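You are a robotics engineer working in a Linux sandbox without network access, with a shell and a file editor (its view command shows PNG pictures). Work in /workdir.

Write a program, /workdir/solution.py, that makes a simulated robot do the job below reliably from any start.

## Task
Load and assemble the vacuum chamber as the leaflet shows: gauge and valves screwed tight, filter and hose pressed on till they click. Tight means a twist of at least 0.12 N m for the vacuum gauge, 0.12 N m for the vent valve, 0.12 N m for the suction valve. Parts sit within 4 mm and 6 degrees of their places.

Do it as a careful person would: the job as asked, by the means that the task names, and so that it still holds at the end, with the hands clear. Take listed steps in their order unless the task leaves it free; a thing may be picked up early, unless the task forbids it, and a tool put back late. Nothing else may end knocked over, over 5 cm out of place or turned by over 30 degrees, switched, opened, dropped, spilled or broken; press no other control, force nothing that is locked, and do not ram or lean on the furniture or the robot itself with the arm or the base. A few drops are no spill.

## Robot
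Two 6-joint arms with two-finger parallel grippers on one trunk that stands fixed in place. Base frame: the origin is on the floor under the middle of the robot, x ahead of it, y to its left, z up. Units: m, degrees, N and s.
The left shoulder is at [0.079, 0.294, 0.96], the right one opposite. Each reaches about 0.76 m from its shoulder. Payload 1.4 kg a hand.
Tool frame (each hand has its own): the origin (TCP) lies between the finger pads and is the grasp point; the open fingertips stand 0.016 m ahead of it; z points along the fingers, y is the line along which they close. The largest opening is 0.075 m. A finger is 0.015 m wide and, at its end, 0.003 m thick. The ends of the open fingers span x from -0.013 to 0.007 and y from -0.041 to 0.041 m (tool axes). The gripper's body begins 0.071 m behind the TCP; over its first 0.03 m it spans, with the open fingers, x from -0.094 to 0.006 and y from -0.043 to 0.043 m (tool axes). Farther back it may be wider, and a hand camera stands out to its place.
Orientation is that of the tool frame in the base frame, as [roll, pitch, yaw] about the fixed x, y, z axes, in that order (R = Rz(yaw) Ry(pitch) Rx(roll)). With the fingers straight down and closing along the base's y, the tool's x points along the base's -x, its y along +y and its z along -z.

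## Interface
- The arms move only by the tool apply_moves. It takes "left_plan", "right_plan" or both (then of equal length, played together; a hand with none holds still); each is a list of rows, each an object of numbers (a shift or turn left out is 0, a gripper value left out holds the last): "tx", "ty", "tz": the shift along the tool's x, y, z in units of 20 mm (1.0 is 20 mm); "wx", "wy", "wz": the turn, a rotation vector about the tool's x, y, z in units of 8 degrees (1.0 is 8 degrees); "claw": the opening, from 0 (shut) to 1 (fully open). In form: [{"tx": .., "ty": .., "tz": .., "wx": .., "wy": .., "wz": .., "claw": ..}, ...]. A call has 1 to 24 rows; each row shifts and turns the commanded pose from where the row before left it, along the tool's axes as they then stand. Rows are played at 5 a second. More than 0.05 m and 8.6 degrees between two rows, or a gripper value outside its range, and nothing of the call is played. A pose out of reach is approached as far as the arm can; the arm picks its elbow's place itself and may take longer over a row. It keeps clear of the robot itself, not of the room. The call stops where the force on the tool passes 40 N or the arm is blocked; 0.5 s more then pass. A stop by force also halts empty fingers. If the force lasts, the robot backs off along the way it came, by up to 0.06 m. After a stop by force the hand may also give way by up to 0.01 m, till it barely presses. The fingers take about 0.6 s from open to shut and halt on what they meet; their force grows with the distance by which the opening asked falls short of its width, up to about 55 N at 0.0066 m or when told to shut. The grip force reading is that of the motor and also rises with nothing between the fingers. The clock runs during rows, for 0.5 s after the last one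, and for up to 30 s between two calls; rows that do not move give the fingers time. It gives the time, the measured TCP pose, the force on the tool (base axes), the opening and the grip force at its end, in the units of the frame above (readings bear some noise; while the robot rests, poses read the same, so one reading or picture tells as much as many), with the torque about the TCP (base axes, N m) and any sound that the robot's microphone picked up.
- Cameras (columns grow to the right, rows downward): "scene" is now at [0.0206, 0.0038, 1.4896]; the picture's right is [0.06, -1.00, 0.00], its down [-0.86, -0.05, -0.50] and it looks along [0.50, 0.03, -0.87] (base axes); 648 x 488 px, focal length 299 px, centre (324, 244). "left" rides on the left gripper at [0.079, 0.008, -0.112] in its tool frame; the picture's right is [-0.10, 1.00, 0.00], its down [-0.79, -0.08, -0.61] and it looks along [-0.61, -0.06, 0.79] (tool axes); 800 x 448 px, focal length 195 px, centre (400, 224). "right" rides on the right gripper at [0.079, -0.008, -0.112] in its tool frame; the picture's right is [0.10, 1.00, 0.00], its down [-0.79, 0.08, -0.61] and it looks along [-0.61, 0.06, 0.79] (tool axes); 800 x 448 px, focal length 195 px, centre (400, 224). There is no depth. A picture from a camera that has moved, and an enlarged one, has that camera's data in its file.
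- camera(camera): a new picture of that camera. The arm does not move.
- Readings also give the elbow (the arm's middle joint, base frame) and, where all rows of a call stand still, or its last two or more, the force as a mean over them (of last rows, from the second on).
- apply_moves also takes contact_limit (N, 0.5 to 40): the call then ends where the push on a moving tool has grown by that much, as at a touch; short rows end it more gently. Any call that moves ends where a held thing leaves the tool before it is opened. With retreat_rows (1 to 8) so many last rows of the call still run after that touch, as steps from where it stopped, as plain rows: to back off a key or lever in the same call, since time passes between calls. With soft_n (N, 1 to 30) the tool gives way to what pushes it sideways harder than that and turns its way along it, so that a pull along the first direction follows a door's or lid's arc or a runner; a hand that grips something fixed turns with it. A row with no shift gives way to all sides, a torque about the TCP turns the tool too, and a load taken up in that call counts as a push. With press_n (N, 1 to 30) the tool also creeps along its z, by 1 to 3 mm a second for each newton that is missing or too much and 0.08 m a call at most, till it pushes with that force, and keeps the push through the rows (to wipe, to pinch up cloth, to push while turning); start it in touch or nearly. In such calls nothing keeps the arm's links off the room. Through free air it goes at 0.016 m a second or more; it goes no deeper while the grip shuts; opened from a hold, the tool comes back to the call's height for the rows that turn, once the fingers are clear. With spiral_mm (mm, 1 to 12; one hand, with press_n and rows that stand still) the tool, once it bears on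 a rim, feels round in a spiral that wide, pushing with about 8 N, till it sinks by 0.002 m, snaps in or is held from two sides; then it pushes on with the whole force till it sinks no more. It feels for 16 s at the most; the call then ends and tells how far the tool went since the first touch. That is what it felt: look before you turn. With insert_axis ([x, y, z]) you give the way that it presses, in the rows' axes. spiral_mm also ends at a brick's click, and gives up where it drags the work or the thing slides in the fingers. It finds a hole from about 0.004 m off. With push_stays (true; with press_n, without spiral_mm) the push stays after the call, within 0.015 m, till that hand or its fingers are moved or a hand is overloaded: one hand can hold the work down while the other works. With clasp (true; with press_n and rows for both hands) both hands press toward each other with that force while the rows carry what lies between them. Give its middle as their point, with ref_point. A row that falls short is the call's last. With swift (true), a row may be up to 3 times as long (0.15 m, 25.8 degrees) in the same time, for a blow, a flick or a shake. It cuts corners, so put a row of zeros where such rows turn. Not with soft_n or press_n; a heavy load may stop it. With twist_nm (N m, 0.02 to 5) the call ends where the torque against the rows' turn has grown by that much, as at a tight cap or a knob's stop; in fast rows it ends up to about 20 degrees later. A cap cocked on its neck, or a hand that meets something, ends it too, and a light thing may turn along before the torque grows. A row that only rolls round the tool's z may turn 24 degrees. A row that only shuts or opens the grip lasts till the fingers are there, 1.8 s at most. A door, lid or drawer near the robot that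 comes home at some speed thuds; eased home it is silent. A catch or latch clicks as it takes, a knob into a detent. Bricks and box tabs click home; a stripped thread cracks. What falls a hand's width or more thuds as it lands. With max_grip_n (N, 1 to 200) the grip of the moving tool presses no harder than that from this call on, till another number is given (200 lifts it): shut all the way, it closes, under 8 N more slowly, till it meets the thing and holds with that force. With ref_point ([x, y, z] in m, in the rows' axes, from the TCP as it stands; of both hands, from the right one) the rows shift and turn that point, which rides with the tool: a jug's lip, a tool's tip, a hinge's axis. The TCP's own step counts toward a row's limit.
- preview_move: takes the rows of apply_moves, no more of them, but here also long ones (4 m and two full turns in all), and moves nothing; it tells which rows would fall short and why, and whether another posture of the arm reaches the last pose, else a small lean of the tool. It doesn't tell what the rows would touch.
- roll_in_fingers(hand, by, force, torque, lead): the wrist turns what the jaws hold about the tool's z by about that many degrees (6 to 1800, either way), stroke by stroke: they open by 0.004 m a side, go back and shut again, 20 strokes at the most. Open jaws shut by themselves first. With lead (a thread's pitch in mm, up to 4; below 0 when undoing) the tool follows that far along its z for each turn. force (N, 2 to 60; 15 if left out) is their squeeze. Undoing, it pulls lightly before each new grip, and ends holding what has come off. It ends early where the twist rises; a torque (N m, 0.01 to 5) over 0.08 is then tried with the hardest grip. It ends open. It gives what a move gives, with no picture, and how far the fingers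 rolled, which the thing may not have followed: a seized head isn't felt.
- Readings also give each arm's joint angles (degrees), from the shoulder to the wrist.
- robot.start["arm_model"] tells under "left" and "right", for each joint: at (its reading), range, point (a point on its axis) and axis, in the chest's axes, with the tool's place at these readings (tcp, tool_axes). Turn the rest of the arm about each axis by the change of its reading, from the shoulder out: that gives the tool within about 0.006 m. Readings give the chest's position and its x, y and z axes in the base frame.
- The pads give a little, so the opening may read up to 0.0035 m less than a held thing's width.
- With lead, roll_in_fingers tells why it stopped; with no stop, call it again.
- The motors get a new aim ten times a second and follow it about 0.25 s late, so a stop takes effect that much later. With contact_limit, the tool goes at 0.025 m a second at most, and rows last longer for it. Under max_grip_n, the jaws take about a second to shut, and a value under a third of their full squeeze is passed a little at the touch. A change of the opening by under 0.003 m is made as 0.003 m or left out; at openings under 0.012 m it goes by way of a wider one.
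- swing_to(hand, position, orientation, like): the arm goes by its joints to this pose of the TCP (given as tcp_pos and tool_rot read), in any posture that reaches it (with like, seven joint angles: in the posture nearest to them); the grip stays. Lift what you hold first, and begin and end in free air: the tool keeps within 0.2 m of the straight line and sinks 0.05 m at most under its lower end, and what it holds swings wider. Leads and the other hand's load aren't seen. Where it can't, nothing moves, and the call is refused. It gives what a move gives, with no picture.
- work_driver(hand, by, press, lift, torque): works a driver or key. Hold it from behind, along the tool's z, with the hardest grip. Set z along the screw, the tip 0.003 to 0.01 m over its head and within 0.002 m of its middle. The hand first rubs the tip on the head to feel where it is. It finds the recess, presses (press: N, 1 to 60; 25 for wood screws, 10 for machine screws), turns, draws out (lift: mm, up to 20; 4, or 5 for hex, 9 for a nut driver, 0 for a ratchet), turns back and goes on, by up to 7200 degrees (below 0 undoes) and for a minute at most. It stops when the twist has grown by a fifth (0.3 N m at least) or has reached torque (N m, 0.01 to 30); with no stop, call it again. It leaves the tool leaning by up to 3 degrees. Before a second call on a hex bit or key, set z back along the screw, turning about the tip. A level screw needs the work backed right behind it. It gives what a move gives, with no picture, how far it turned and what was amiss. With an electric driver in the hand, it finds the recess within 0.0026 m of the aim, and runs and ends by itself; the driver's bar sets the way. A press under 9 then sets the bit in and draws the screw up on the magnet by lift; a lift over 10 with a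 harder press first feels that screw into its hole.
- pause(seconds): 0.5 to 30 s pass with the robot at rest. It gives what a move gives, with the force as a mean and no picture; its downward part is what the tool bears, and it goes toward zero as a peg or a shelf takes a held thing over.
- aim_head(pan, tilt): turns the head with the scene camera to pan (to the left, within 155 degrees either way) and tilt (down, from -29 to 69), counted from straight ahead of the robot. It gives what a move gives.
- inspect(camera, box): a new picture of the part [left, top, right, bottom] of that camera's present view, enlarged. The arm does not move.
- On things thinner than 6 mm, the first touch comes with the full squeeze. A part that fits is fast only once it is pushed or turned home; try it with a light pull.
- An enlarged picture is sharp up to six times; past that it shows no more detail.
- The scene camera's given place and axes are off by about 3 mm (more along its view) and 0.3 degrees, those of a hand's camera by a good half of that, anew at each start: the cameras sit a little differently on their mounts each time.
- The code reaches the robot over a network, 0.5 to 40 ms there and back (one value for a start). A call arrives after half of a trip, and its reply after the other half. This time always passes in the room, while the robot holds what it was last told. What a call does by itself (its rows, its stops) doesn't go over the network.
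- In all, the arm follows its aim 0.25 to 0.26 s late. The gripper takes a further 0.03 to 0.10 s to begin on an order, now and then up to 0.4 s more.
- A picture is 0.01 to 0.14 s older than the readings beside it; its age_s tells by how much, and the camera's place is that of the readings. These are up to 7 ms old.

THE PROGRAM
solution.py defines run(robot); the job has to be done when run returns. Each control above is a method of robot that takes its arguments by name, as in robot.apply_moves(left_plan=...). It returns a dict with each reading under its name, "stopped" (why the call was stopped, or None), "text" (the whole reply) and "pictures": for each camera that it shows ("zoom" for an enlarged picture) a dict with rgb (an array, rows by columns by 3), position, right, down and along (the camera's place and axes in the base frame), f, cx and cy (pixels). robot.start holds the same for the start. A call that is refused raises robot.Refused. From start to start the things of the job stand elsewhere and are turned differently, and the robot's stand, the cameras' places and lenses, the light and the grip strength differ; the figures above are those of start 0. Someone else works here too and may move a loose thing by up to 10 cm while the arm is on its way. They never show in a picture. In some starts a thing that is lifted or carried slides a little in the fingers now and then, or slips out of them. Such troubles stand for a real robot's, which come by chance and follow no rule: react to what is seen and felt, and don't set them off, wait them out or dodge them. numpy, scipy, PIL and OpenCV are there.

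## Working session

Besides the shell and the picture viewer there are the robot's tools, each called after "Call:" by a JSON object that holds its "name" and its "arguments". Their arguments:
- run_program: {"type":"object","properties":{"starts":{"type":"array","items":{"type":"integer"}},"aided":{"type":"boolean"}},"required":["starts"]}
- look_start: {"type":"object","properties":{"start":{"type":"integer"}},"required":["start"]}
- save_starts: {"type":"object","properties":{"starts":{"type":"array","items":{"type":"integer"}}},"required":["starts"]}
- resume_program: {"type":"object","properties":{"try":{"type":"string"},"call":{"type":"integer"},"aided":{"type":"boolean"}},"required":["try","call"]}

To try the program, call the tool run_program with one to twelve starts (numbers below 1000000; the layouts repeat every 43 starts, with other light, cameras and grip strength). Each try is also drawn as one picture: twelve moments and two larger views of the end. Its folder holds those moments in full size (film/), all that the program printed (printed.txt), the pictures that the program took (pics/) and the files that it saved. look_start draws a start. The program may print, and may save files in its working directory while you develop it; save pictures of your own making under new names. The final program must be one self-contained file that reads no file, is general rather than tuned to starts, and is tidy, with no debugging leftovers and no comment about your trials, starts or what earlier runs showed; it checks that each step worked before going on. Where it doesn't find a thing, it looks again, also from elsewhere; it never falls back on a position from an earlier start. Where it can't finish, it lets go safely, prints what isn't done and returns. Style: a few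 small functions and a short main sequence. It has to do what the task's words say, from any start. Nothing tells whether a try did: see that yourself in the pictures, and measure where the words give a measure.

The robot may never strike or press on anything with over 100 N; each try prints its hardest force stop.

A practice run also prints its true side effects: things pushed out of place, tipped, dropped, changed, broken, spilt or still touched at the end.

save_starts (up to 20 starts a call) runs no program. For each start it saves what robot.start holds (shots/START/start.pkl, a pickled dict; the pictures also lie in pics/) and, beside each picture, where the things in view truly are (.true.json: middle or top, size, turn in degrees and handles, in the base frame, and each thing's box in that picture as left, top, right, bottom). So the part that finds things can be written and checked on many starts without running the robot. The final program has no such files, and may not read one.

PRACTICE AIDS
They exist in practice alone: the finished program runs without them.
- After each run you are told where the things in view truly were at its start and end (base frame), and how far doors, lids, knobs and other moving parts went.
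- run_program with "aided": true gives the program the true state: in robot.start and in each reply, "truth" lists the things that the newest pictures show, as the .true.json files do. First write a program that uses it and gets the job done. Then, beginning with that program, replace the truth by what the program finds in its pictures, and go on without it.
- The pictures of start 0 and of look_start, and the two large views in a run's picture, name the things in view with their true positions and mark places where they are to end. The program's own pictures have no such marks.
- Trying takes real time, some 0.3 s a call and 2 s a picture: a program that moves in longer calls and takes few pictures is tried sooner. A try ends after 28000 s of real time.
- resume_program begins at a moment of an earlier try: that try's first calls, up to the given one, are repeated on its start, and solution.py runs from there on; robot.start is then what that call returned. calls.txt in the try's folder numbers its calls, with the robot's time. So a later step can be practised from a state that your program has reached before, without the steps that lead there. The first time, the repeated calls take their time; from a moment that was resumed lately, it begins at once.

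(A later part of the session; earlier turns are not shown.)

```bash
cd /workdir && cat src/d_fit.py src/e_parts.py
```

```text
# ---------------------------------------------------------------- pictures, and fitting shapes to them

class Picture:
    def __init__(self, rgb, f, centre, camera):
        self.rgb, self.f, self.centre, self.camera = rgb, f, centre, camera
        self.size, self.half = np.array(rgb.shape[1::-1]), None
        self.maps = cv2.transform(np.float32(rgb), np.array([[1 / 3, 1 / 3, 1 / 3], [1, -1, 0], [0.5, 0.5, -1]]))
        cv2.GaussianBlur(self.maps, (0, 0), 0.7, dst=self.maps)
        level = self.maps[..., :1] + np.float32(4 + 0.1 * np.median(rgb[::8, ::8, 1]))
        self.maps /= level
        np.log(level, out=self.maps[..., :1])
        self.cast = np.median(self.maps[::8, ::8], (0, 1)) * np.float32([0, 1, 1])

    @classmethod
    def of(cls, data):
        axes = Rotation.from_matrix(np.c_[data['right'], data['down'], data['along']]).as_matrix()
        return cls(data['rgb'], data['f'], np.array([data['cx'], data['cy']]) - 0.5, Body(frame(axes, data['position'])))

    def scale(self, point):
        """Pixels for each metre at this point."""
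        return self.f / max(carry(inv(self.camera.T), point)[2], 0.02)

    def reduced(self, point, scale):
        """This picture, halved till it has no more than that scale at the point."""
        if self.scale(point) <= scale or self.size.min() < 60:
            return self
        if self.half is None:
            w, h = self.size // 2
            small = cv2.resize(np.float32(self.rgb[:2 * h, :2 * w]), (w, h), interpolation=cv2.INTER_AREA)
            self.half = Picture(small, self.f / 2, (self.centre - 0.5) / 2, self.camera)
        self.half.camera = self.camera
        return self.half.reduced(point, scale)

    def project(self, points):
        local = carry(inv(self.camera.T), points)
        return self.centre + self.f * local[..., :2] / np.maximum(local[..., 2:], 1e-3)

    def rays(self, pixels):
        pixels = np.asarray(pixels, float)
        return unit(np.concatenate([(pixels - self.centre) / self.f, np.ones_like(pixels[..., :1])], -1) @ self.camera.T[:3, :3].T)

    def on_level(self, pixels, z):
        rays = self.rays(pixels)
        return self.camera.p + rays * (z - self.camera.p[2]) / np.minimum(rays[..., 2:], -1e-3)

    def inside(self, pixels, border=3):
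        return ((pixels > border) & (pixels < self.size - 1 - border)).all(-1)

    def sample(self, pixels):
        return cv2.remap(self.maps, np.float32(pixels), None, cv2.INTER_LINEAR, borderMode=cv2.BORDER_REPLICATE)

    def box_around(self, points):
        """The part of this picture, a sixth of it at least, that shows these points."""
        pixels = np.clip(self.project(points), 0, self.size)
        half = self.size * np.clip((np.ptp(pixels, axis=0) / self.size).max() * 1.25, 1 / 6, 1) / 2
        middle = np.clip((pixels.min(0) + pixels.max(0)) / 2, half, self.size - half)
        return [int(round(x)) for x in (*(middle - half), *(middle + half))]


def crests(response):
    """How clear an edge each place of a response is (0 to 1), apart from its two ends."""
    mid = response[:, 1:-1]
    return mid ** 2 / (mid ** 2 + 0.12 ** 2) * (mid >= response[:, :-2]) * (mid > response[:, 2:])


class Outline:
    """The edges of a body that a picture should show, and the change of colour across each."""

    def __init__(self, picture, body, blockers=()):
        self.picture, self.body = picture, body
        eye, scale = picture.camera.p, picture.scale(body.middle)
        self.spacing = max(body.radius / 22, 2.5 / scale)
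        self.local = np.vstack([e for solid in body.solids for e in solid.edges(carry(inv(body.T), eye), self.spacing)])
        self.keep(picture.inside(self.pixels()))
        for other, shrink in [(body, 0.0002 + body.radius / 400)] + [(b, -0.001) for b in blockers if b is not body]:
            sight = self.points() - eye
            self.keep(other.hit(eye, unit(sight), shrink)[0] > np.linalg.norm(sight, axis=1))
        aside = self.normals() * (0.0004 + body.radius / 300) * scale
        (near, behind, a), (far, ahead, b) = [body.hit(eye, picture.rays(self.pixels() + s * aside)) for s in (-1, 1)]
        real = (np.abs(ahead - behind).sum(1) > 0) | ((a * b).sum(1) < 0.8) | (np.abs(near - far) > 0.006)
        self.keep(real)
        self.contrast = (ahead - behind)[real]
        self.weight = np.where(self.contrast.any(1) | (np.maximum(near, far)[real] > 8), 1.0, 0.5)

    def keep(self, mask):
        self.local = self.local[mask]

    def points(self):
        return carry(self.body.T, self.local[:, :3])

    def pixels(self):
        return self.picture.project(self.points())

    def normals(self):
        along = unit(self.picture.project(carry(self.body.T, self.local[:, :3] + 1e-4 * self.local[:, 3:])) - self.pixels())
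        return along[:, ::-1] * [1, -1]

    def response(self, reach):
        """How much each place across each edge, up to reach pixels away, looks like that edge."""
        normals, steps = self.normals(), np.arange(-reach - 1, reach + 2)
        strip = self.pixels()[:, None] + normals[:, None] * steps[:, None]
        along = (normals[:, ::-1] * [1, -1])[:, None]
        colours = sum(self.picture.sample(strip + k * along) for k in (-1.5, 0, 1.5)) / 3
        change = colours[:, 2:] - colours[:, :-2]
        size = np.linalg.norm(change, axis=2)
        wanted = np.maximum((change * unit(self.contrast)[:, None]).sum(2), 0)
        return np.where(self.contrast.any(1)[:, None], 0.2 * size + 0.8 * wanted, 0.7 * size)

    def offsets(self, reach):
        """Pixels from each edge point to the edge that is seen, and how clear that edge is."""
        response = self.response(reach + 1)
        mid, before, after = response[:, 1:-1], response[:, :-2], response[:, 2:]
        steps, clear = np.arange(-reach, reach + 1), crests(response)
        best = np.arange(len(mid)), (clear * mid ** 0.3 * np.exp(-(steps / reach) ** 2)).argmax(1)
        bend = np.minimum(before[best] + after[best] - 2 * mid[best], -1e-6)
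        return steps[best[1]] + np.clip((before[best] - after[best]) / (2 * bend), -0.5, 0.5), clear[best]

    def slopes(self):
        """Pixels across the edge for each metre that its point moves."""
        camera = self.picture.camera
        local, normals = carry(inv(camera.T), self.points()), self.normals()
        slope = np.c_[normals, -(normals * local[:, :2]).sum(1) / local[:, 2]] * self.picture.f / local[:, 2:]
        return slope @ camera.T[:3, :3].T

    def agreement(self):
        """The share of the edges that is seen where it should be."""
        if len(self.local) < 8:
            return 0.0
        offset, clear = self.offsets(3)
        return float((self.weight * clear * np.exp(-(offset / 1.8) ** 2)).sum() / self.weight.sum())


def agreement(picture, body, blockers=()):
    return Outline(picture.reduced(body.middle, 3500), body, blockers).agreement()


def best_shift(picture, bodies, blockers, likely, doubt):
    """The shift, within some doubt (m) of the likely one, that lays the bodies' outlines best on edges; and the share that is missed."""
    shifts = np.mgrid[-9:9.1:0.75, -9:9.1:0.75, -7.5:7.6:1.5].reshape(3, -1).T / 1000
    score, total = np.zeros(len(shifts)), 0
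    for body in bodies:
        outline = Outline(picture.reduced(body.middle, 3000), body, blockers)
        if len(outline.local):
            steps = np.rint(np.float32(shifts + likely) @ np.float32(outline.slopes().T)).astype(np.int32)
            reach, weight = np.abs(steps).max(), outline.weight * outline.spacing / 0.005
            clear = ndimage.gaussian_filter1d(crests(outline.response(reach + 1)), 1.2) * 3
            score, total = score + clear[np.arange(len(clear)), steps + reach] @ weight, total + weight.sum()
    best = np.argmax(score / (total + 60) - (shifts ** 2).sum(1) / (8 * doubt) ** 2)
    return likely + shifts[best], (total - score[best]) / (total + 30)


def fit(pictures, bodies, doubts, blockers=(), reaches=(5, 2.5, 1.2, 0.6)):
    """Moves the bodies and cameras named in doubts till the outlines lie on edges, sought within each reach (mm) in turn."""
    doubt = np.concatenate(list(doubts.values()))
    moved = np.zeros(len(doubt))
    for millimetres in reaches:
        outlines = [Outline(p.reduced(b.middle, 6500 / millimetres), b, [*blockers, *bodies]) for p in pictures for b in bodies]
        outlines = [o for o in outlines if len(o.local)]
        for _ in range(4):
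            H, g = np.eye(len(doubt)), -moved
            for o in outlines:
                reach = max(2, round(millimetres / 1000 * o.picture.scale(o.body.middle)))
                (offset, clear), slope, points = o.offsets(reach), o.slopes(), o.points()
                J = np.hstack([np.c_[np.cross(points - b.middle, slope), slope] * ((b is o.body) - (b is o.picture.camera))
                               for b in doubts]) * doubt
                w = o.weight * clear / (1 + (2.5 * offset / reach) ** 2) ** 2 / (0.4 * reach) ** 2 * min(1, 60 / len(offset))
                H, g = H + J.T @ (J * w[:, None]), g + J.T @ (w * offset)
            step = np.linalg.solve(H, g)
            moved += step
            for b, twist in zip(doubts, (step * doubt).reshape(-1, 6)):
                b.nudge(twist)
    return outlines
# ---------------------------------------------------------------- the parts (measures in millimetres, z up from the foot)

TABLE = 0.74
PORTS = {'black': (0, 56, 3.6), 'blue': (-48.5, -28, 5.3), 'red': (48.5, -28, 4.3)}
STUDS = {'gauge': 'black', 'suction valve': 'blue', 'coupler': 'blue', 'vent valve': 'red', 'filter': 'red'}
SIDEWAYS = frame(turn([0, 1, 0], 90))
LEVEL = range(-30, 41, 10)
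ANY_PITCH = range(-180, 180, 10)
PROPPED = (25, 45, 135, 155)


class Part(Body):
    """A thing on the bench.

    marks: patches to find it by, each (colour, height, inner radius, outer radius, how far from its middle)
    holds: where to pinch it, each (distance from the axis, height, width)
    rests: the tilts at which it may lie; spins: the turns about its axis that can be told apart
    hover: the heights over its place to which it is brought, and at which it is lined up
    spare: a piece that the fingers must keep off; base: the part that it has been mounted on
    score, sharp: how well it fitted, and how well its edges agreed with, the picture in which it was last seen (0 to 1)
    """

    def __init__(self, name, solids, marks, holds=(), squeeze=45, rests=(0,), spins=(0,), hover=(30, 8), spare=None):
        super().__init__(None, solids)
        self.name, self.marks, self.holds, self.squeeze, self.hover = name, marks, holds, squeeze, np.array(hover) / 1000
        self.rests, self.spins, self.spare, self.base, self.origin = rests, spins, spare, None, None
        self.score, self.sharp, self.turned, self.clicked = 0, 0, 0, False
        self.level, self.colours = rests == (0,), sorted({solid.colour for solid in solids} - {'grey'})
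        self.skin = np.vstack([solid.skin(0.015) for solid in solids])

    def pinched(self, pose, width):
        """Whether fingers at this pose in the part's frame would shut on the piece that has to be spared."""
        return self.spare is not None and self.spare.distance(carry(pose, gripper(round(width))[1])).min() < 0.002

    def absorb(self, fitting):
        """Makes a fitting that is fast on this part a piece of it."""
        self.shape(self.solids + [solid.moved(inv(self.T) @ fitting.T) for solid in fitting.solids])
        fitting.T, fitting.base = None, self


def valve(name, colour, nipple):
    solids = [hexagon('brass', 0, 10.6, 20), Round(colour, (10.6, 15.5), 10.3), hexagon('brass', 15.5, 41.9, 21.15, 30, 0.95), Round('grey', (41.9, 51.6), nipple),
              Round('grey', (51.6, 54), (nipple, nipple - 1.35)), box(colour, (11.6, 14.2), (-4.2, 4.2), (17.5, 37.2))]
    return Part(name, solids, [('brass', 12, 0, 11, 12)], [(0, z, 24) for z in (30, 22, 37, 8)], rests=(91, 0, 65, 115), spins=range(0, 360, 15))


def cup(name):
    solids = [Round('grey', (1.4, 6), 18.8), Round('grey', (6, 57), (18.3, 22), (17, 20.9)), Round('grey', (57, 57.8), 23.25, 20.9),
              Round('white', (57.8, 58), 23.25, 20.9), Round('purple', (40.3, 40.4), 19.7)]
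    return Part(name, solids, [('purple', 40, 0, 17, 12)], [(0, 50, 43), (0, 56, 45), (0, 61, 46), (0, 65, 46)], squeeze=10, hover=(95, 18))


def kit():
    pot = [Round('grey', (5.5, 6), 80), Round('grey', (6, 83.8), 80, 76.9), Round('grey', (83.8, 85), (80, 78.5), 76.9)]
    carrier = [Round('green', (1.5, 3.8), 75.1), Round('green', (3.8, 65.8), 7.7), Round('green', (65.8, 68), (7.7, 6))]
    carrier += [Round('green', (3.8, 13), 22, 20.2, at(x, 0)) for x in (-42.1, 42.1)]
    gasket = [Round('red', (0, 10.5), 86.6, 82), Round('red', (10.5, 14), 86.6, 73.9), Round('red', (14, 15), 86.6, (73.9, 74.7))]
    lid = [Round('grey', (6, 17), (85.8, 85.3)), Round('black', (17, 39.5), 12), Round('black', (39.5, 41), (12, 10.8))]
    for colour, (x, y, stud) in PORTS.items():
        lid += [Round(colour, (17, 20.7), 14.8, place=at(x, y)), Round('brass', (20.7, 27.8), stud, place=at(x, y))]
    gauge = [hexagon('brass', 0, 11, 20.1), hexagon('brass', 11, 19, 16.4), Round('brass', (19, 30.1), 6.7), Round('black', (30.1, 46.2), 23.95),
             Round('black', (46.2, 47.7), (23.95, 22.3)), Round('white', (47.7, 48), 22.25)]
    air_filter = [Round('black', (0, 12.7), 8.8, bore=3.8), Round('tan', (12.7, 29.1), 8.8), Round('tan', (29.1, 33.6), (8.8, 6.1))]
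    barb = at(0, 0, 21.5) @ SIDEWAYS
    coupler = [Round('grey', (0, 13.1), 11, bore=4.4), Round('blue', (13.1, 29.3), 11), Round('blue', (29.3, 32.5), (11, 9)),
               Round('brass', (10, 17), 3.8, place=barb), Round('blue', (17, 26), 3.9, place=barb)]
    holder = [box('wood', (-135, 135), (-30, 30), (0, 15))]
    pump = [Round('blue', (-74, 18), 44, place=at(0, 0, 58) @ SIDEWAYS), box('grey', (18, 70), (-38, 38), (10, 100)),
            box('black', (-62, 74), (-45, 45), (0, 10)), box('black', (-55, 50), (-7, 7), (122, 137))]
    leaflet = [box('white', (-210, 210), (0, 4), (0, 297)).moved(frame(turn([1, 0, 0], -27)))]
    return [Part('carrier', carrier, [('green', 4, 0, 70, 15)], [(0, 57, 15.4)], squeeze=55, spins=range(0, 180, 6), hover=(105, 87)),
            Part('gasket', gasket, [('red', 12, 73, 88, 12)], [(80, 10, 13)], squeeze=25, hover=(50, 16)),
            Part('pump', pump, [('blue', 70, 0, 38, 60)], spins=range(0, 360, 10)),
            Part('leaflet', leaflet, [('white', 80, 0, 80, 200)], spins=range(-130, -49, 4)), cup('first cup'), cup('second cup'),
            Part('lid', lid, [('blue', 20, 6, 15, 70), ('red', 20, 6, 15, 70)], [(0, 29, 25)], squeeze=55, spins=range(0, 360, 6), hover=(45, 12)),
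            Part('pot', pot, [('edge', 85, 76, 82, 0)], spins=(-90,)),
            Part('holder', holder, [('wood', 15, 0, 28, 130)], spins=range(0, 180, 3)),
            Part('gauge', gauge, [('white', 48, 0, 20, 14), ('brass', 15, 0, 9, 26), ('black', 20, 0, 20, 20)], [(0, 38, 48)],
                 rests=(68, 0, 180, 153), spins=range(0, 60, 15)),
            valve('suction valve', 'blue', 4.7), valve('vent valve', 'red', 3.65),
            Part('filter', air_filter, [('tan', 9, 0, 9, 10), ('black', 9, 0, 7, 16)], [(0, z, 17.6) for z in (20, 15, 25, 7)], rests=(92, 0, 65, 115),
                 hover=(37, 20)),
            Part('coupler', coupler, [('blue', 12, 0, 10, 12)], [(0, z, 22) for z in (22, 10, 6.5, 4)], rests=(90, 0), spins=range(0, 360, 15),
                 hover=(37, 20), spare=Round('blue', (10, 45), 4.5, place=barb))]
```

```bash
cd /workdir && cat src/f_arm.py
```

```text
# ---------------------------------------------------------------- the arms

FINGER = [[(6, 0, 16), (6, 3, 16), (-8, 0, 16), (-8, 3, 16), (6, 0, -40), (6, 17, -40), (-67, 0, -40), (-67, 17, -40)],
          [(6, 0, -40), (6, 17, -40), (-67, 0, -40), (-67, 17, -40), (-96, 0, -53), (-96, 22, -53),
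           (6, 0, -64), (6, 24, -64), (-96, 0, -64), (-96, 24, -64)]]
FINGERTIP = np.array([(6, 0, 16), (-8, 0, 16)]) / 1000
PALM = [box('black', (-94, 6), (-45, 45), (-101, -60)), box('black', (-78, -10), (-34, 34), (-170, -101)),
        box('black', (58, 98), (-26, 26), (-140, -96)), box('black', (-10, 70), (-18, 18), (-155, -125))]
LINK_RADIUS = 0.045
SAG = np.array([0, 0, 2.0, 4.8, 5.3, 0])
FRICTION = np.array([0.2, 0.72, 0.5, 0.35, 0.35, 0.28])
WIGGLE = np.array([1, 1, -1, 1, 1, 1])
STIFFNESS = np.array([55, 50, 50, 11, 7, 7])
HOME = np.array([0, 30, 80, 70, 90, 0.0])
ERROR_SPREAD = np.r_[0.6, 0.6, 0.6, 4, 4, 4, [0.005] * 3, spread(0.25, 0.25, 1.5, 2)]


@lru_cache(None)
def gripper(opening):
    """Solids of the hand at this opening (mm), and points on them."""
    fingers = [Solid('black', (np.array(piece) + [0, opening / 2, 0]) * [1, side, 1] / 1000) for side in (1, -1) for piece in FINGER]
    spacings = [0.006, 0.012, 0.006, 0.012] + [0.018] * len(PALM)
    return fingers + PALM, np.vstack([solid.skin(s) for solid, s in zip(fingers + PALM, spacings)])


def sag(hand, q):
    """Degrees by which the hand's weight bends each joint."""
    return SAG * leverage(hand, q, (-0.03, 0, -0.11))


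class Arm:
    """One arm. Its poses are true ones: the readings, corrected by the errors that its camera has shown."""

    def __init__(self, robot, hand):
        self.robot, self.hand, self.load, self.held = robot, hand, None, None
        self.note(robot.start)
        self.aim, self.lag = self.read, np.zeros(6)
        self.wide = Picture.of(robot.start['pictures'][hand])
        self.mount = inv(self.read) @ self.wide.camera.T
        self.set_errors(np.zeros(15))

    def note(self, reply):
        get = lambda name: reply[f'{self.hand}_{name}']
        self.read = frame(Rotation.from_euler('xyz', get('tool_rot'), degrees=True).as_matrix(), get('tcp_pos'))
        self.q = mirrored(self.hand, np.delete(get('joint angles'), 2))
        self.width, self.reply = get('width'), reply
        if self.load and re.search('heard:.*(snap|click)', reply['text']):
            self.load.clicked = True

    def set_errors(self, errors):
        """Offsets of the six joints, a shift of the whole arm, and a twist of the camera on its mount."""
        self.errors, self.offsets = errors, errors[:6]
        self.shift = errors[6:9] + (chain(self.hand, HOME)[0] - chain(self.hand, HOME + errors[:6])[0])[:3, 3]
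        self.eye = self.mount @ frame(rot(errors[9:12]), errors[12:])

    def pose(self, q):
        return shifted(chain(self.hand, q + self.offsets + sag(self.hand, q))[0], self.shift)

    def posture(self, T):
        """The joint readings that put the tool truly at T, or None."""
        q = solve_arm(self.hand, shifted(T, -self.shift))
        return None if q is None else q - self.offsets - sag(self.hand, q)

    def corrected(self, q, read):
        return self.pose(q) @ inv(chain(self.hand, q)[0]) @ read

    @property
    def tool(self):
        return self.corrected(self.q, self.read)

    def bodies(self):
        """The hand and the links, as they block a camera's view."""
        joints = chain(self.hand, self.q)[1]
        links = [Body(frame(align(UP, b - a), a), [Round('white', (-40, 1000 * length(b - a) + 30), 1000 * LINK_RADIUS)])
                 for a, b in zip(joints[1:4], joints[2:5])]
        return [Body(self.tool, gripper(round(self.width * 1000))[0]), *links]

    def look(self, points=None):
        """A picture of the hand's camera, enlarged on these points if any are given."""
        self.wide.camera.T = self.tool @ self.eye
        if points is None:
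            picture = Picture.of(self.robot.camera(camera=self.hand)['pictures'][self.hand])
        else:
            picture = Picture.of(self.robot.inspect(camera=self.hand, box=self.wide.box_around(points))['pictures']['zoom'])
        picture.camera = Body(self.wide.camera.T)
        return picture

    def play(self, aims, opening=None, **options):
        """Takes the aim through these poses (as they are read); tells why it was stopped, if it was."""
        poses = between([self.aim, *aims], 0.045, 8.3)
        claw = {} if opening is None else {'claw': float(np.clip(opening / 0.075, 0, 1))}
        for k in range(0, len(poses) - 1, 24):
            part = poses[k:k + 25]
            moves = [inv(a) @ b for a, b in zip(part, part[1:])]
            values = [np.r_[m[:3, 3] / 0.02, np.degrees(rotvec(m[:3, :3])) / 8].round(5).tolist() for m in moves]
            rows = [dict(zip(('tx', 'ty', 'tz', 'wx', 'wy', 'wz'), v), **claw) for v in values]
            self.note(self.robot.apply_moves(**{self.hand + '_plan': rows}, **options))
            stopped = self.reply['stopped'] or ('out of reach' if 'out of reach' in self.reply['text'] else None)
            if stopped:
                return self.recover(stopped)
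            self.aim = part[-1]

    def recover(self, stopped):
        """Makes the pose at which the arm was stopped its aim."""
        position, orientation, joints = ([float(x) for x in self.reply[f'{self.hand}_{name}']] for name in ('tcp_pos', 'tool_rot', 'joint angles'))
        self.aim = self.read
        with suppress(self.robot.Refused):
            self.note(self.robot.swing_to(hand=self.hand, position=position, orientation=orientation, like=joints))
        if 'left the tool' in stopped and self.load and not self.load.clicked:
            lost, self.load = self.load, None
            raise Trouble(f'the {lost.name} has slipped out of the fingers')
        return stopped

    def aim_for(self, q, drive=0.0, press=0.0):
        """The aim that brings the joints to q against their friction, driven this way, and bears down with press (N)."""
        give = np.degrees(press * leverage(self.hand, q) / STIFFNESS)
        return chain(self.hand, np.clip(q + self.lag + drive * FRICTION + give, *JOINT_RANGE.T))[0]

    def aims_along(self, poses, press=0.0):
        postures = [self.posture(T) for T in poses]
        if any(q is None for q in postures) or min(map(joint_room, postures)) < min(0, joint_room(postures[0])) - 2:
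            raise Trouble(f'a pose is out of the {self.hand} arm\'s reach')
        steps = np.diff(postures, axis=0)
        return [self.aim_for(q, np.tanh(20 * step / (np.abs(step).max() + 1e-6)), press) for q, step in zip(postures[1:], steps)]

    def line(self, goal, step=0.015, press=0.0, **options):
        """Goes straight to the true pose goal."""
        return self.play(self.aims_along(between([self.tool, goal], step, 7), press), **options)

    def raised(self, T, height):
        """The pose T raised by that height, or by as much of it as the arm can."""
        return next((top for top in (shifted(T, share * height * UP) for share in (1, 0.8, 0.6, 0.4, 0.2)) if joint_room(self.posture(top)) > 1), T)

    def rise(self, height):
        return self.line(self.raised(self.tool, height), 0.01)

    def nudge_to(self, goal):
        """Makes good a small miss."""
        for _ in range(3):
            if gap(self.tool, goal)[0] > 0.0015:
                self.line(goal, 0.002)
                self.lag += 0.5 * (self.posture(goal) - self.posture(self.tool))

    def creep(self, goal, tolerance=0.001, point=(0, 0, 0)):
        """Comes down onto the goal again and again, learning the joints' lag, till this point of the tool is in its place."""
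        top = self.raised(goal, 0.015)
        for k in range(6):
            down = self.aims_along(between([top, goal], 0.003, 7))
            wiggle = [self.aim_for(self.posture(top), size * (-1) ** n * WIGGLE) for n, size in enumerate(np.linspace(3, 0.6, 8))]
            if self.play([self.aim_for(self.posture(top)), *wiggle, *down]):
                raise Trouble(f'the {self.hand} hand was stopped')
            miss = carry(self.tool, point) - carry(goal, point)
            if length(miss * [1, 1, 0.4]) < tolerance * (1 + 0.15 * k):
                return
            self.lag += (self.posture(goal) - self.posture(self.tool)) * (0.6 if k else 1)

    def relax(self):
        self.play([self.aim_for(self.q)])

    def grip(self, opening, squeeze=200):
        self.play([self.aim] * 2, opening, max_grip_n=squeeze)
```

```bash
cd /workdir && cat src/g_plan.py
```

```text
# ---------------------------------------------------------------- the workplace, and ways through it

HOVER = 0.04
PARKED = np.array([65, 0, 100, 65, 90, 0.0])


class Bench:
    """The robot, and what it knows of its workplace."""

    def __init__(self, robot):
        self.robot, self.hose, self.spots, self.area, self.misses = robot, Cloud([]), [], None, []
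        self.arms = [Arm(robot, hand) for hand in SIDE]
        self.parts = {part.name: part for part in kit()}
        self.table = Body(frame(p=TABLE * UP), [box('grey', (150, 1000), (-900, 900), (-100, 0))])
        self.trunk = Body(np.eye(4), [box('grey', (-300, 171), (-425, 425), (850, 900)), box('black', (-100, 50), (-60, 60), (900, 1500))])

    def known(self, *without):
        return [part for part in self.parts.values() if part.T is not None and part not in without]

    def obstacles(self, *without):
        return [body for body in (self.trunk, self.table, self.hose, *self.known()) if body not in without]

    def blockers(self, *without):
        return [*self.known(*without), *(body for arm in self.arms for body in arm.bodies())]

    def chamber(self):
        """The pot and what has been put in and on it."""
        return [part for part in self.known() if part.base or part.name == 'pot']


def clearance(points, radii, obstacles, least=0.04):
    """The least gap between these balls and the obstacles, if it is under least."""
    radii = np.broadcast_to(radii, len(points))
    for body in obstacles:
        away = points - body.middle
        near = np.einsum('ij,ij->i', away, away) < (body.radius + least + radii) ** 2
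        if near.any():
            least = min(least, (body.distance(points[near]) - radii[near]).min())
    return least


def arm_balls(arm, q, T, opening):
    """Balls that stand for the forearm, the wrist and the hand; the fingertips may come nearer to things than the rest."""
    joints, points = chain(arm.hand, q)[1], gripper(round(opening * 1000))[1]
    links = np.vstack([np.linspace(joints[2], joints[3], 7), np.linspace(joints[3], joints[4], 3)])
    radii = np.interp(points[:, 2], [-0.1, -0.04, 0.01], [0.008, 0.003, -0.002])
    return np.vstack([links, carry(T, points)]), np.r_[np.full(len(links), LINK_RADIUS), radii]


def strain(arm, T, height=0.03):
    """How near the arm comes to its limits at the pose T and that high over it; infinite if it can't get there."""
    if T[2, 2] > -0.3 or T[2, 0] < -0.8 or abs(T[2, 1]) > 0.3 or joint_room(q := arm.posture(T)) < 3:
        return np.inf
    over = arm.posture(shifted(T, height * UP))
    room = min(joint_room(q), joint_room(over))
    return np.inf if room < 3 or q[2] < 31 else max(0, 1 - room / 15) + max(0, 0.7 - over[2] / 60) + (angle(T[:3, 2], -UP) / 70) ** 2 + 2 * abs(T[2, 1])


def crowding(arm, T, opening, obstacles):
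    """How near the arm comes to things at the pose T; infinite if it would touch them. A grasp that has been taken is judged mildly."""
    q = arm.posture(T)
    free = 0 if q is None else clearance(*arm_balls(arm, q, T, opening), obstacles, 0.008)
    return np.inf if free < (0.0005 if arm.load else 0.0025) else 1 - free / 0.008


class Grasp:
    """A way to hold a part: the tool's pose in the part's frame, and how wide the fingers come and go."""

    def __init__(self, arm, part, pose, width, opening, cost):
        self.arm, self.part, self.pose, self.width, self.opening, self.cost = arm, part, pose, width, opening, cost


def pinches(part):
    """Poses of the tool in the part's frame, each with the width that it pinches and a cost. Dear are those across its ends, and those that show the coupler end on."""
    level = bearing(part.T[2, :3]) if abs(part.axis[2]) < 0.98 else 0
    for spin in range(0, 360, 15):
        around = spun(np.eye(4), level + spin)
        for pitch, (k, (out, height, width)) in product(LEVEL if part.level else ANY_PITCH, enumerate(part.holds)):
            end_on = part.spare is not None and -55 < pitch < -15
            yield around @ tool_down([0, out / 1000, height / 1000], 0, pitch), width, 0.2 * k + 0.6 * end_on
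        for roll in () if part.level else (90, -90):
            yield spun(around @ tool_down(part.pivot[2] * UP, 0, 90), roll), 2000 * part.pivot[2], 0.5


def grasps(bench, part):
    """The ways to take a part as it lies, the best first; those that a hand is close to already are preferred."""
    found, obstacles = [], bench.obstacles(part)
    lowest = part.hull[:, 2].min()
    resting = shifted(part.T, UP * (TABLE - lowest if lowest < TABLE + 0.005 else 0))
    for (deep, width, worse), arm in product(pinches(part), bench.arms):
        T = resting @ deep
        effort = worse + strain(arm, T) + 0.5 * (not hovers(arm, T)) + missed_before(bench, T) if T[2, 2] < -0.55 else np.inf
        for back, extra in product((0, 4, 7, 9, 10.5, 12), (24, 13, 7)) if effort < np.inf else ():
            pose, opening = deep @ at(0, 0, -back), min(width + extra, 75) / 1000
            if carry(resting @ pose, FINGERTIP)[:, 2].min() < TABLE + 0.0007 or part.pinched(pose, width):
                continue
            cost = effort + back / 10 + 8 / extra + crowding(arm, resting @ pose, opening, obstacles)
            if cost < np.inf and clearance(*arm_balls(arm, arm.posture(T), part.T @ pose, opening), [part]) > 0.002:
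                found.append(Grasp(arm, part, pose, width / 1000, opening, cost))
                break
    return sorted(found, key=lambda grasp: grasp.cost)


def snatches(bench, part, point):
    """Rough grasps that get this point, on the part or on its hose, between the fingertips; the best first."""
    found, obstacles = [], bench.obstacles(part, bench.hose)
    for yaw, pitch, roll, arm in product(range(0, 360, 10), range(-40, 51, 10), (0, 11, -11), bench.arms):
        T = tool_down(point, yaw, pitch) @ frame(turn([1, 0, 0], roll))
        T = shifted(T, T[:3, 2] * (TABLE + 0.001 + abs(roll) / 4000 - carry(T, FINGERTIP)[:, 2].min()) / T[2, 2])
        if (cost := strain(arm, T) + abs(pitch) / 60) < np.inf and crowding(arm, T, 0.032, obstacles) < np.inf:
            opening = next((o for o in (0.032, 0.042, 0.054, 0.068) if crowding(arm, T, o, [part, bench.hose]) < 0.5), None)
            if opening and (cost := cost + 40 * opening + crowding(arm, T, opening, obstacles) + missed_before(bench, T)) < np.inf:
                found.append(Grasp(arm, part, inv(part.T) @ T, opening - 0.009, opening, cost))
    return sorted(found, key=lambda grasp: grasp.cost)[:40]


def missed_before(bench, T):
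    return sum(length(T[:3, 3] - miss[:3, 3]) < 0.02 and abs(T[:3, 1] @ miss[:3, 1]) > 0.9 for miss in bench.misses)


def hovers(arm, T):
    """Whether the tool is over the pose T."""
    return gap(arm.tool, T)[1] < 16 and length(flat(arm.tool[:3, 3] - T[:3, 3])) < 0.035


def best_move(bench, options, goals):
    """The grasp and the goal (one of these poses of the part, each with a cost) that go best together, or None."""
    best, least, goals = None, np.inf, sorted(goals, key=lambda pair: pair[1])
    ups = np.reshape([goal[2, :3] for goal, _ in goals], (-1, 3))
    for grasp in options:
        obstacles, leans = bench.obstacles(grasp.part), ups @ grasp.pose[:3, :3]
        for k in np.flatnonzero((np.abs(leans[:, 1]) < 0.2) & (leans[:, 2] < -0.3)):
            goal, cost = goals[k][0], grasp.cost + goals[k][1]
            if cost < least and (cost := cost + strain(grasp.arm, goal @ grasp.pose, grasp.part.hover[0])) < least:
                cost += crowding(grasp.arm, goal @ grasp.pose, grasp.width + 0.009, obstacles)
                best, least = ((grasp, goal), cost) if cost < least else (best, least)
    return best


def free_spots(bench, part, near):
    """Spots on the bench with room for the part, each with a cost that grows with its distance from a point. The hose stays on its side of the pot."""
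    spots, divide = [], bench.parts['pot'].p[1]
    side = np.sign((bench.hose.points[:, 1] - divide).sum()) * (part.spare is not None)
    for spot in [flat(part.p) + TABLE * UP] * part.level + list(bench.spots):
        room = clearance(carry(frame(p=spot), part.skin), 0, bench.obstacles(part, bench.table), 0.06)
        if room > (0.006 if part.level else 0.03) and side * (spot[1] - divide) > -0.03 and all(length(spot - other) > 0.05 for other, _ in spots):
            spots.append((spot, 30 * (0.06 - room) + 3 * length(spot - near)))
    return spots


def stopovers(bench, part, goals):
    """Poses on the bench, each with a cost, from which a part is easier to bring to one of the goals."""
    obstacles, (_, height, width), poses = bench.obstacles(part), part.holds[0], []

    def effort(arm, point, yaw, pitch):
        T = tool_down(point, yaw, pitch)
        return min(20, (cost := strain(arm, T)) + (cost < np.inf and crowding(arm, T, (width + 15) / 1000, obstacles)))

    last = {(arm, pitch): min(effort(arm, goals[0][0][:3, 3] + height / 1000 * UP, yaw, pitch) for yaw in range(0, 360, 15))
            for arm in bench.arms for pitch in (25, -50)}
    for spot, cost in free_spots(bench, part, goals[0][0][:3, 3]):
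        standing = min(last[arm, 25] + effort(arm, spot + height / 1000 * UP, bearing(spot - shoulder(arm.hand)), 25) for arm in bench.arms)
        for spin in range(0, 360, 15):
            T = frame(turn(UP, spin), spot)
            poses.append((T, cost + standing + (min(gap(T, goal)[1] for goal, _ in goals) / 40 if len(goals) < 3 else 0)))
        for yaw in () if part.level else range(0, 360, 20):
            lying = min(last[arm, -50] + effort(arm, spot + 0.016 * UP, yaw, 40) + abs(wrap(yaw - bearing(spot - shoulder(arm.hand)))) / 90 for arm in bench.arms)
            for tilt, spin in product((part.rests[0], 105), (75, 90, 105, 255, 270, 285) if part.spare else range(0, 360, 15)):
                poses.append((lying_at(part, spot, turn(UP, yaw + 180) @ turn([0, 1, 0], tilt) @ turn(UP, spin)), cost + lying + tilt / 10))
    return poses


def lying_at(part, spot, R):
    return frame(R, flat(spot - R @ part.pivot) + (TABLE + 0.002 - (part.corners @ R[2]).min()) * UP)


def by_stopover(bench, part, options, goals):
    """The best move to a stopover; if possible to one from which a goal is reached in one more."""
    def without(T):
        """The poses unlike T; those that only stand or lie like it are made dearer."""
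        return [(other, cost + 0.4 * (abs(other[2, 2] - T[2, 2]) < 0.5)) for other, cost in poses
                if length(other[:3, 3] - T[:3, 3]) > 0.04 or other[:3, 2] @ T[:3, 2] < 0.7 or (part.level and other[:3, 0] @ T[:3, 0] < 0.9)]

    poses, first, here = stopovers(bench, part, goals), None, part.T
    poses = without(here)
    for _ in range(7):
        if (move := best_move(bench, options[:60], poses)) is None:
            break
        first, T = first or move, move[1]
        settled = T[:3, :3] if T[2, 2] > 0.9 else turn(np.cross(UP, T[:3, 2]), part.rests[0] - angle(T[:3, 2], UP)) @ T[:3, :3]
        part.T = lying_at(part, carry(T, part.pivot), settled)
        onward, part.T = best_move(bench, [grasp for grasp in grasps(bench, part) if grasp.cost < 3.3], goals), here
        if onward:
            return move
        poses = without(T)
    return first


def best_stroke(bench, part, axis):
    """The arm that takes a fitting farthest clockwise round this point in one go, its tool's first pose, and the turn."""
    obstacles, (_, height, width), best = bench.obstacles(part), part.holds[0], (0, None, [])
    for arm, pitch in product(bench.arms, range(0, 56, 5)):
        front, run = bearing(axis - shoulder(arm.hand)), []
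        for yaw in range(130, -131, -5):
            T = tool_down(axis + height / 1000 * UP, front + yaw, pitch)
            free = joint_room(q := arm.posture(T)) > 5 and q[2] > 35 and crowding(arm, T, (width + 20) / 1000, obstacles) < 0.3
            run = run + [T] if free else []
            worth = min(5 * len(run), 185) - 1.5 * pitch + 90
            if len(run) > 6 and worth > best[0]:
                best = worth, arm, run
    if not best[1]:
        raise Trouble(f'no arm can turn the {part.name}')
    _, arm, run = best
    return arm, run[max(0, len(run) - 37) // 2], min(180, 5 * len(run) - 5)


def lifted(arm, T, height, lean):
    """A posture with the tool at that height, drawn in and leaning out (by no more than lean) as far as that needs."""
    outward = unit(flat(T[:3, 3] - shoulder(arm.hand)))
    for k in range(25):
        R = turn(np.cross(outward, UP), min(2.5 * k, lean)) @ T[:3, :3]
        q = arm.posture(frame(R, flat(T[:3, 3]) + height * UP - outward * k * (0.006 if lean < 90 else 0.002)))
        if joint_room(q) > 1.5:
            return q


def route(arm, stations, lean):
    """Postures, a row apart, on the way through these; a load leans by no more than so many degrees."""
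    path = []
    for a, b in zip(stations, stations[1:]):
        distance, degrees = gap(arm.pose(a), arm.pose(b))
        n = int(max(distance / 0.036, degrees / 7.5, np.abs(b - a).max() / 7.5)) + 1
        path += list(np.linspace(a, b, n + 1)[1:])
    for k, T in enumerate(map(arm.pose, path[:-1]) if lean < 90 else ()):
        if (over := angle(axis := (T @ arm.held)[:3, 2], UP) - lean) > 0:
            path[k] = arm.posture(frame(turn(np.cross(axis, UP), over) @ T[:3, :3], T[:3, 3]))
    return path if min(map(joint_room, path)) > min(0.5, joint_room(stations[0]) - 1) else None


def way_free(arm, q, opening, obstacles):
    T = arm.pose(q)
    points, radii = arm_balls(arm, q, T, opening)
    if arm.load:
        points, radii = np.vstack([points, carry(T @ arm.held, arm.load.skin)]), np.r_[radii, np.zeros(len(arm.load.skin))]
    return clearance(points, radii, obstacles)


def travel(bench, arm, goal, opening=None):
    """Takes the tool to the goal, over whatever stands in the way."""
    start, end = arm.posture(arm.tool), arm.posture(goal)
    if start is None or joint_room(end) < 0.5:
        raise Trouble(f'a pose is out of the {arm.hand} arm\'s reach')
    obstacles, wide = bench.obstacles(arm.load), max(arm.width, opening or 0)
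    ends = [(arm.pose(q)[:3, 3], way_free(arm, q, wide, obstacles)) for q in (start, end)]
    best, shortfall = None, np.inf
    leans, top = (5, 15, 28) if arm.load and arm.load.level else [90], max(p[2] for p, _ in ends)
    for lean, ahead, rise in product(leans, (0, 0.29), (None, 0, 0.03, 0.06, 0.09, 0.12, 0.16, 0.2)):
        over = [lifted(arm, shifted(T, [max(0, ahead - T[0, 3]), 0, 0]), top + rise, lean) for T in (arm.tool, goal) if rise is not None]
        path = None if any(q is None for q in over) else route(arm, [start, *over, end], lean)
        if path:
            needs = [min(0.03, *(free + 0.25 * length(arm.pose(q)[:3, 3] - p) - 0.004 for p, free in ends)) for q in path]
            lack = max(need - way_free(arm, q, wide, obstacles) for q, need in zip(path, needs))
            best, shortfall = (path, lack) if lack < shortfall else (best, shortfall)
        if shortfall <= 0:
            break
    if shortfall > 0.02:
        raise Trouble(f'the {arm.hand} arm finds no free way')
    arm.lag = np.zeros(6)
    stopped = arm.play([chain(arm.hand, q)[0] for q in best + best[-1:] * 2], opening)
    if stopped:
        raise Trouble(f'the {arm.hand} arm was stopped: {stopped}')


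def park(bench, *arms):
    for arm in arms or bench.arms:
        goal = arm.pose(PARKED * [SIDE[arm.hand], 1, 1, 1, 1, 1])
        if gap(arm.tool, goal)[0] > 0.03:
            travel(bench, arm, goal)
```

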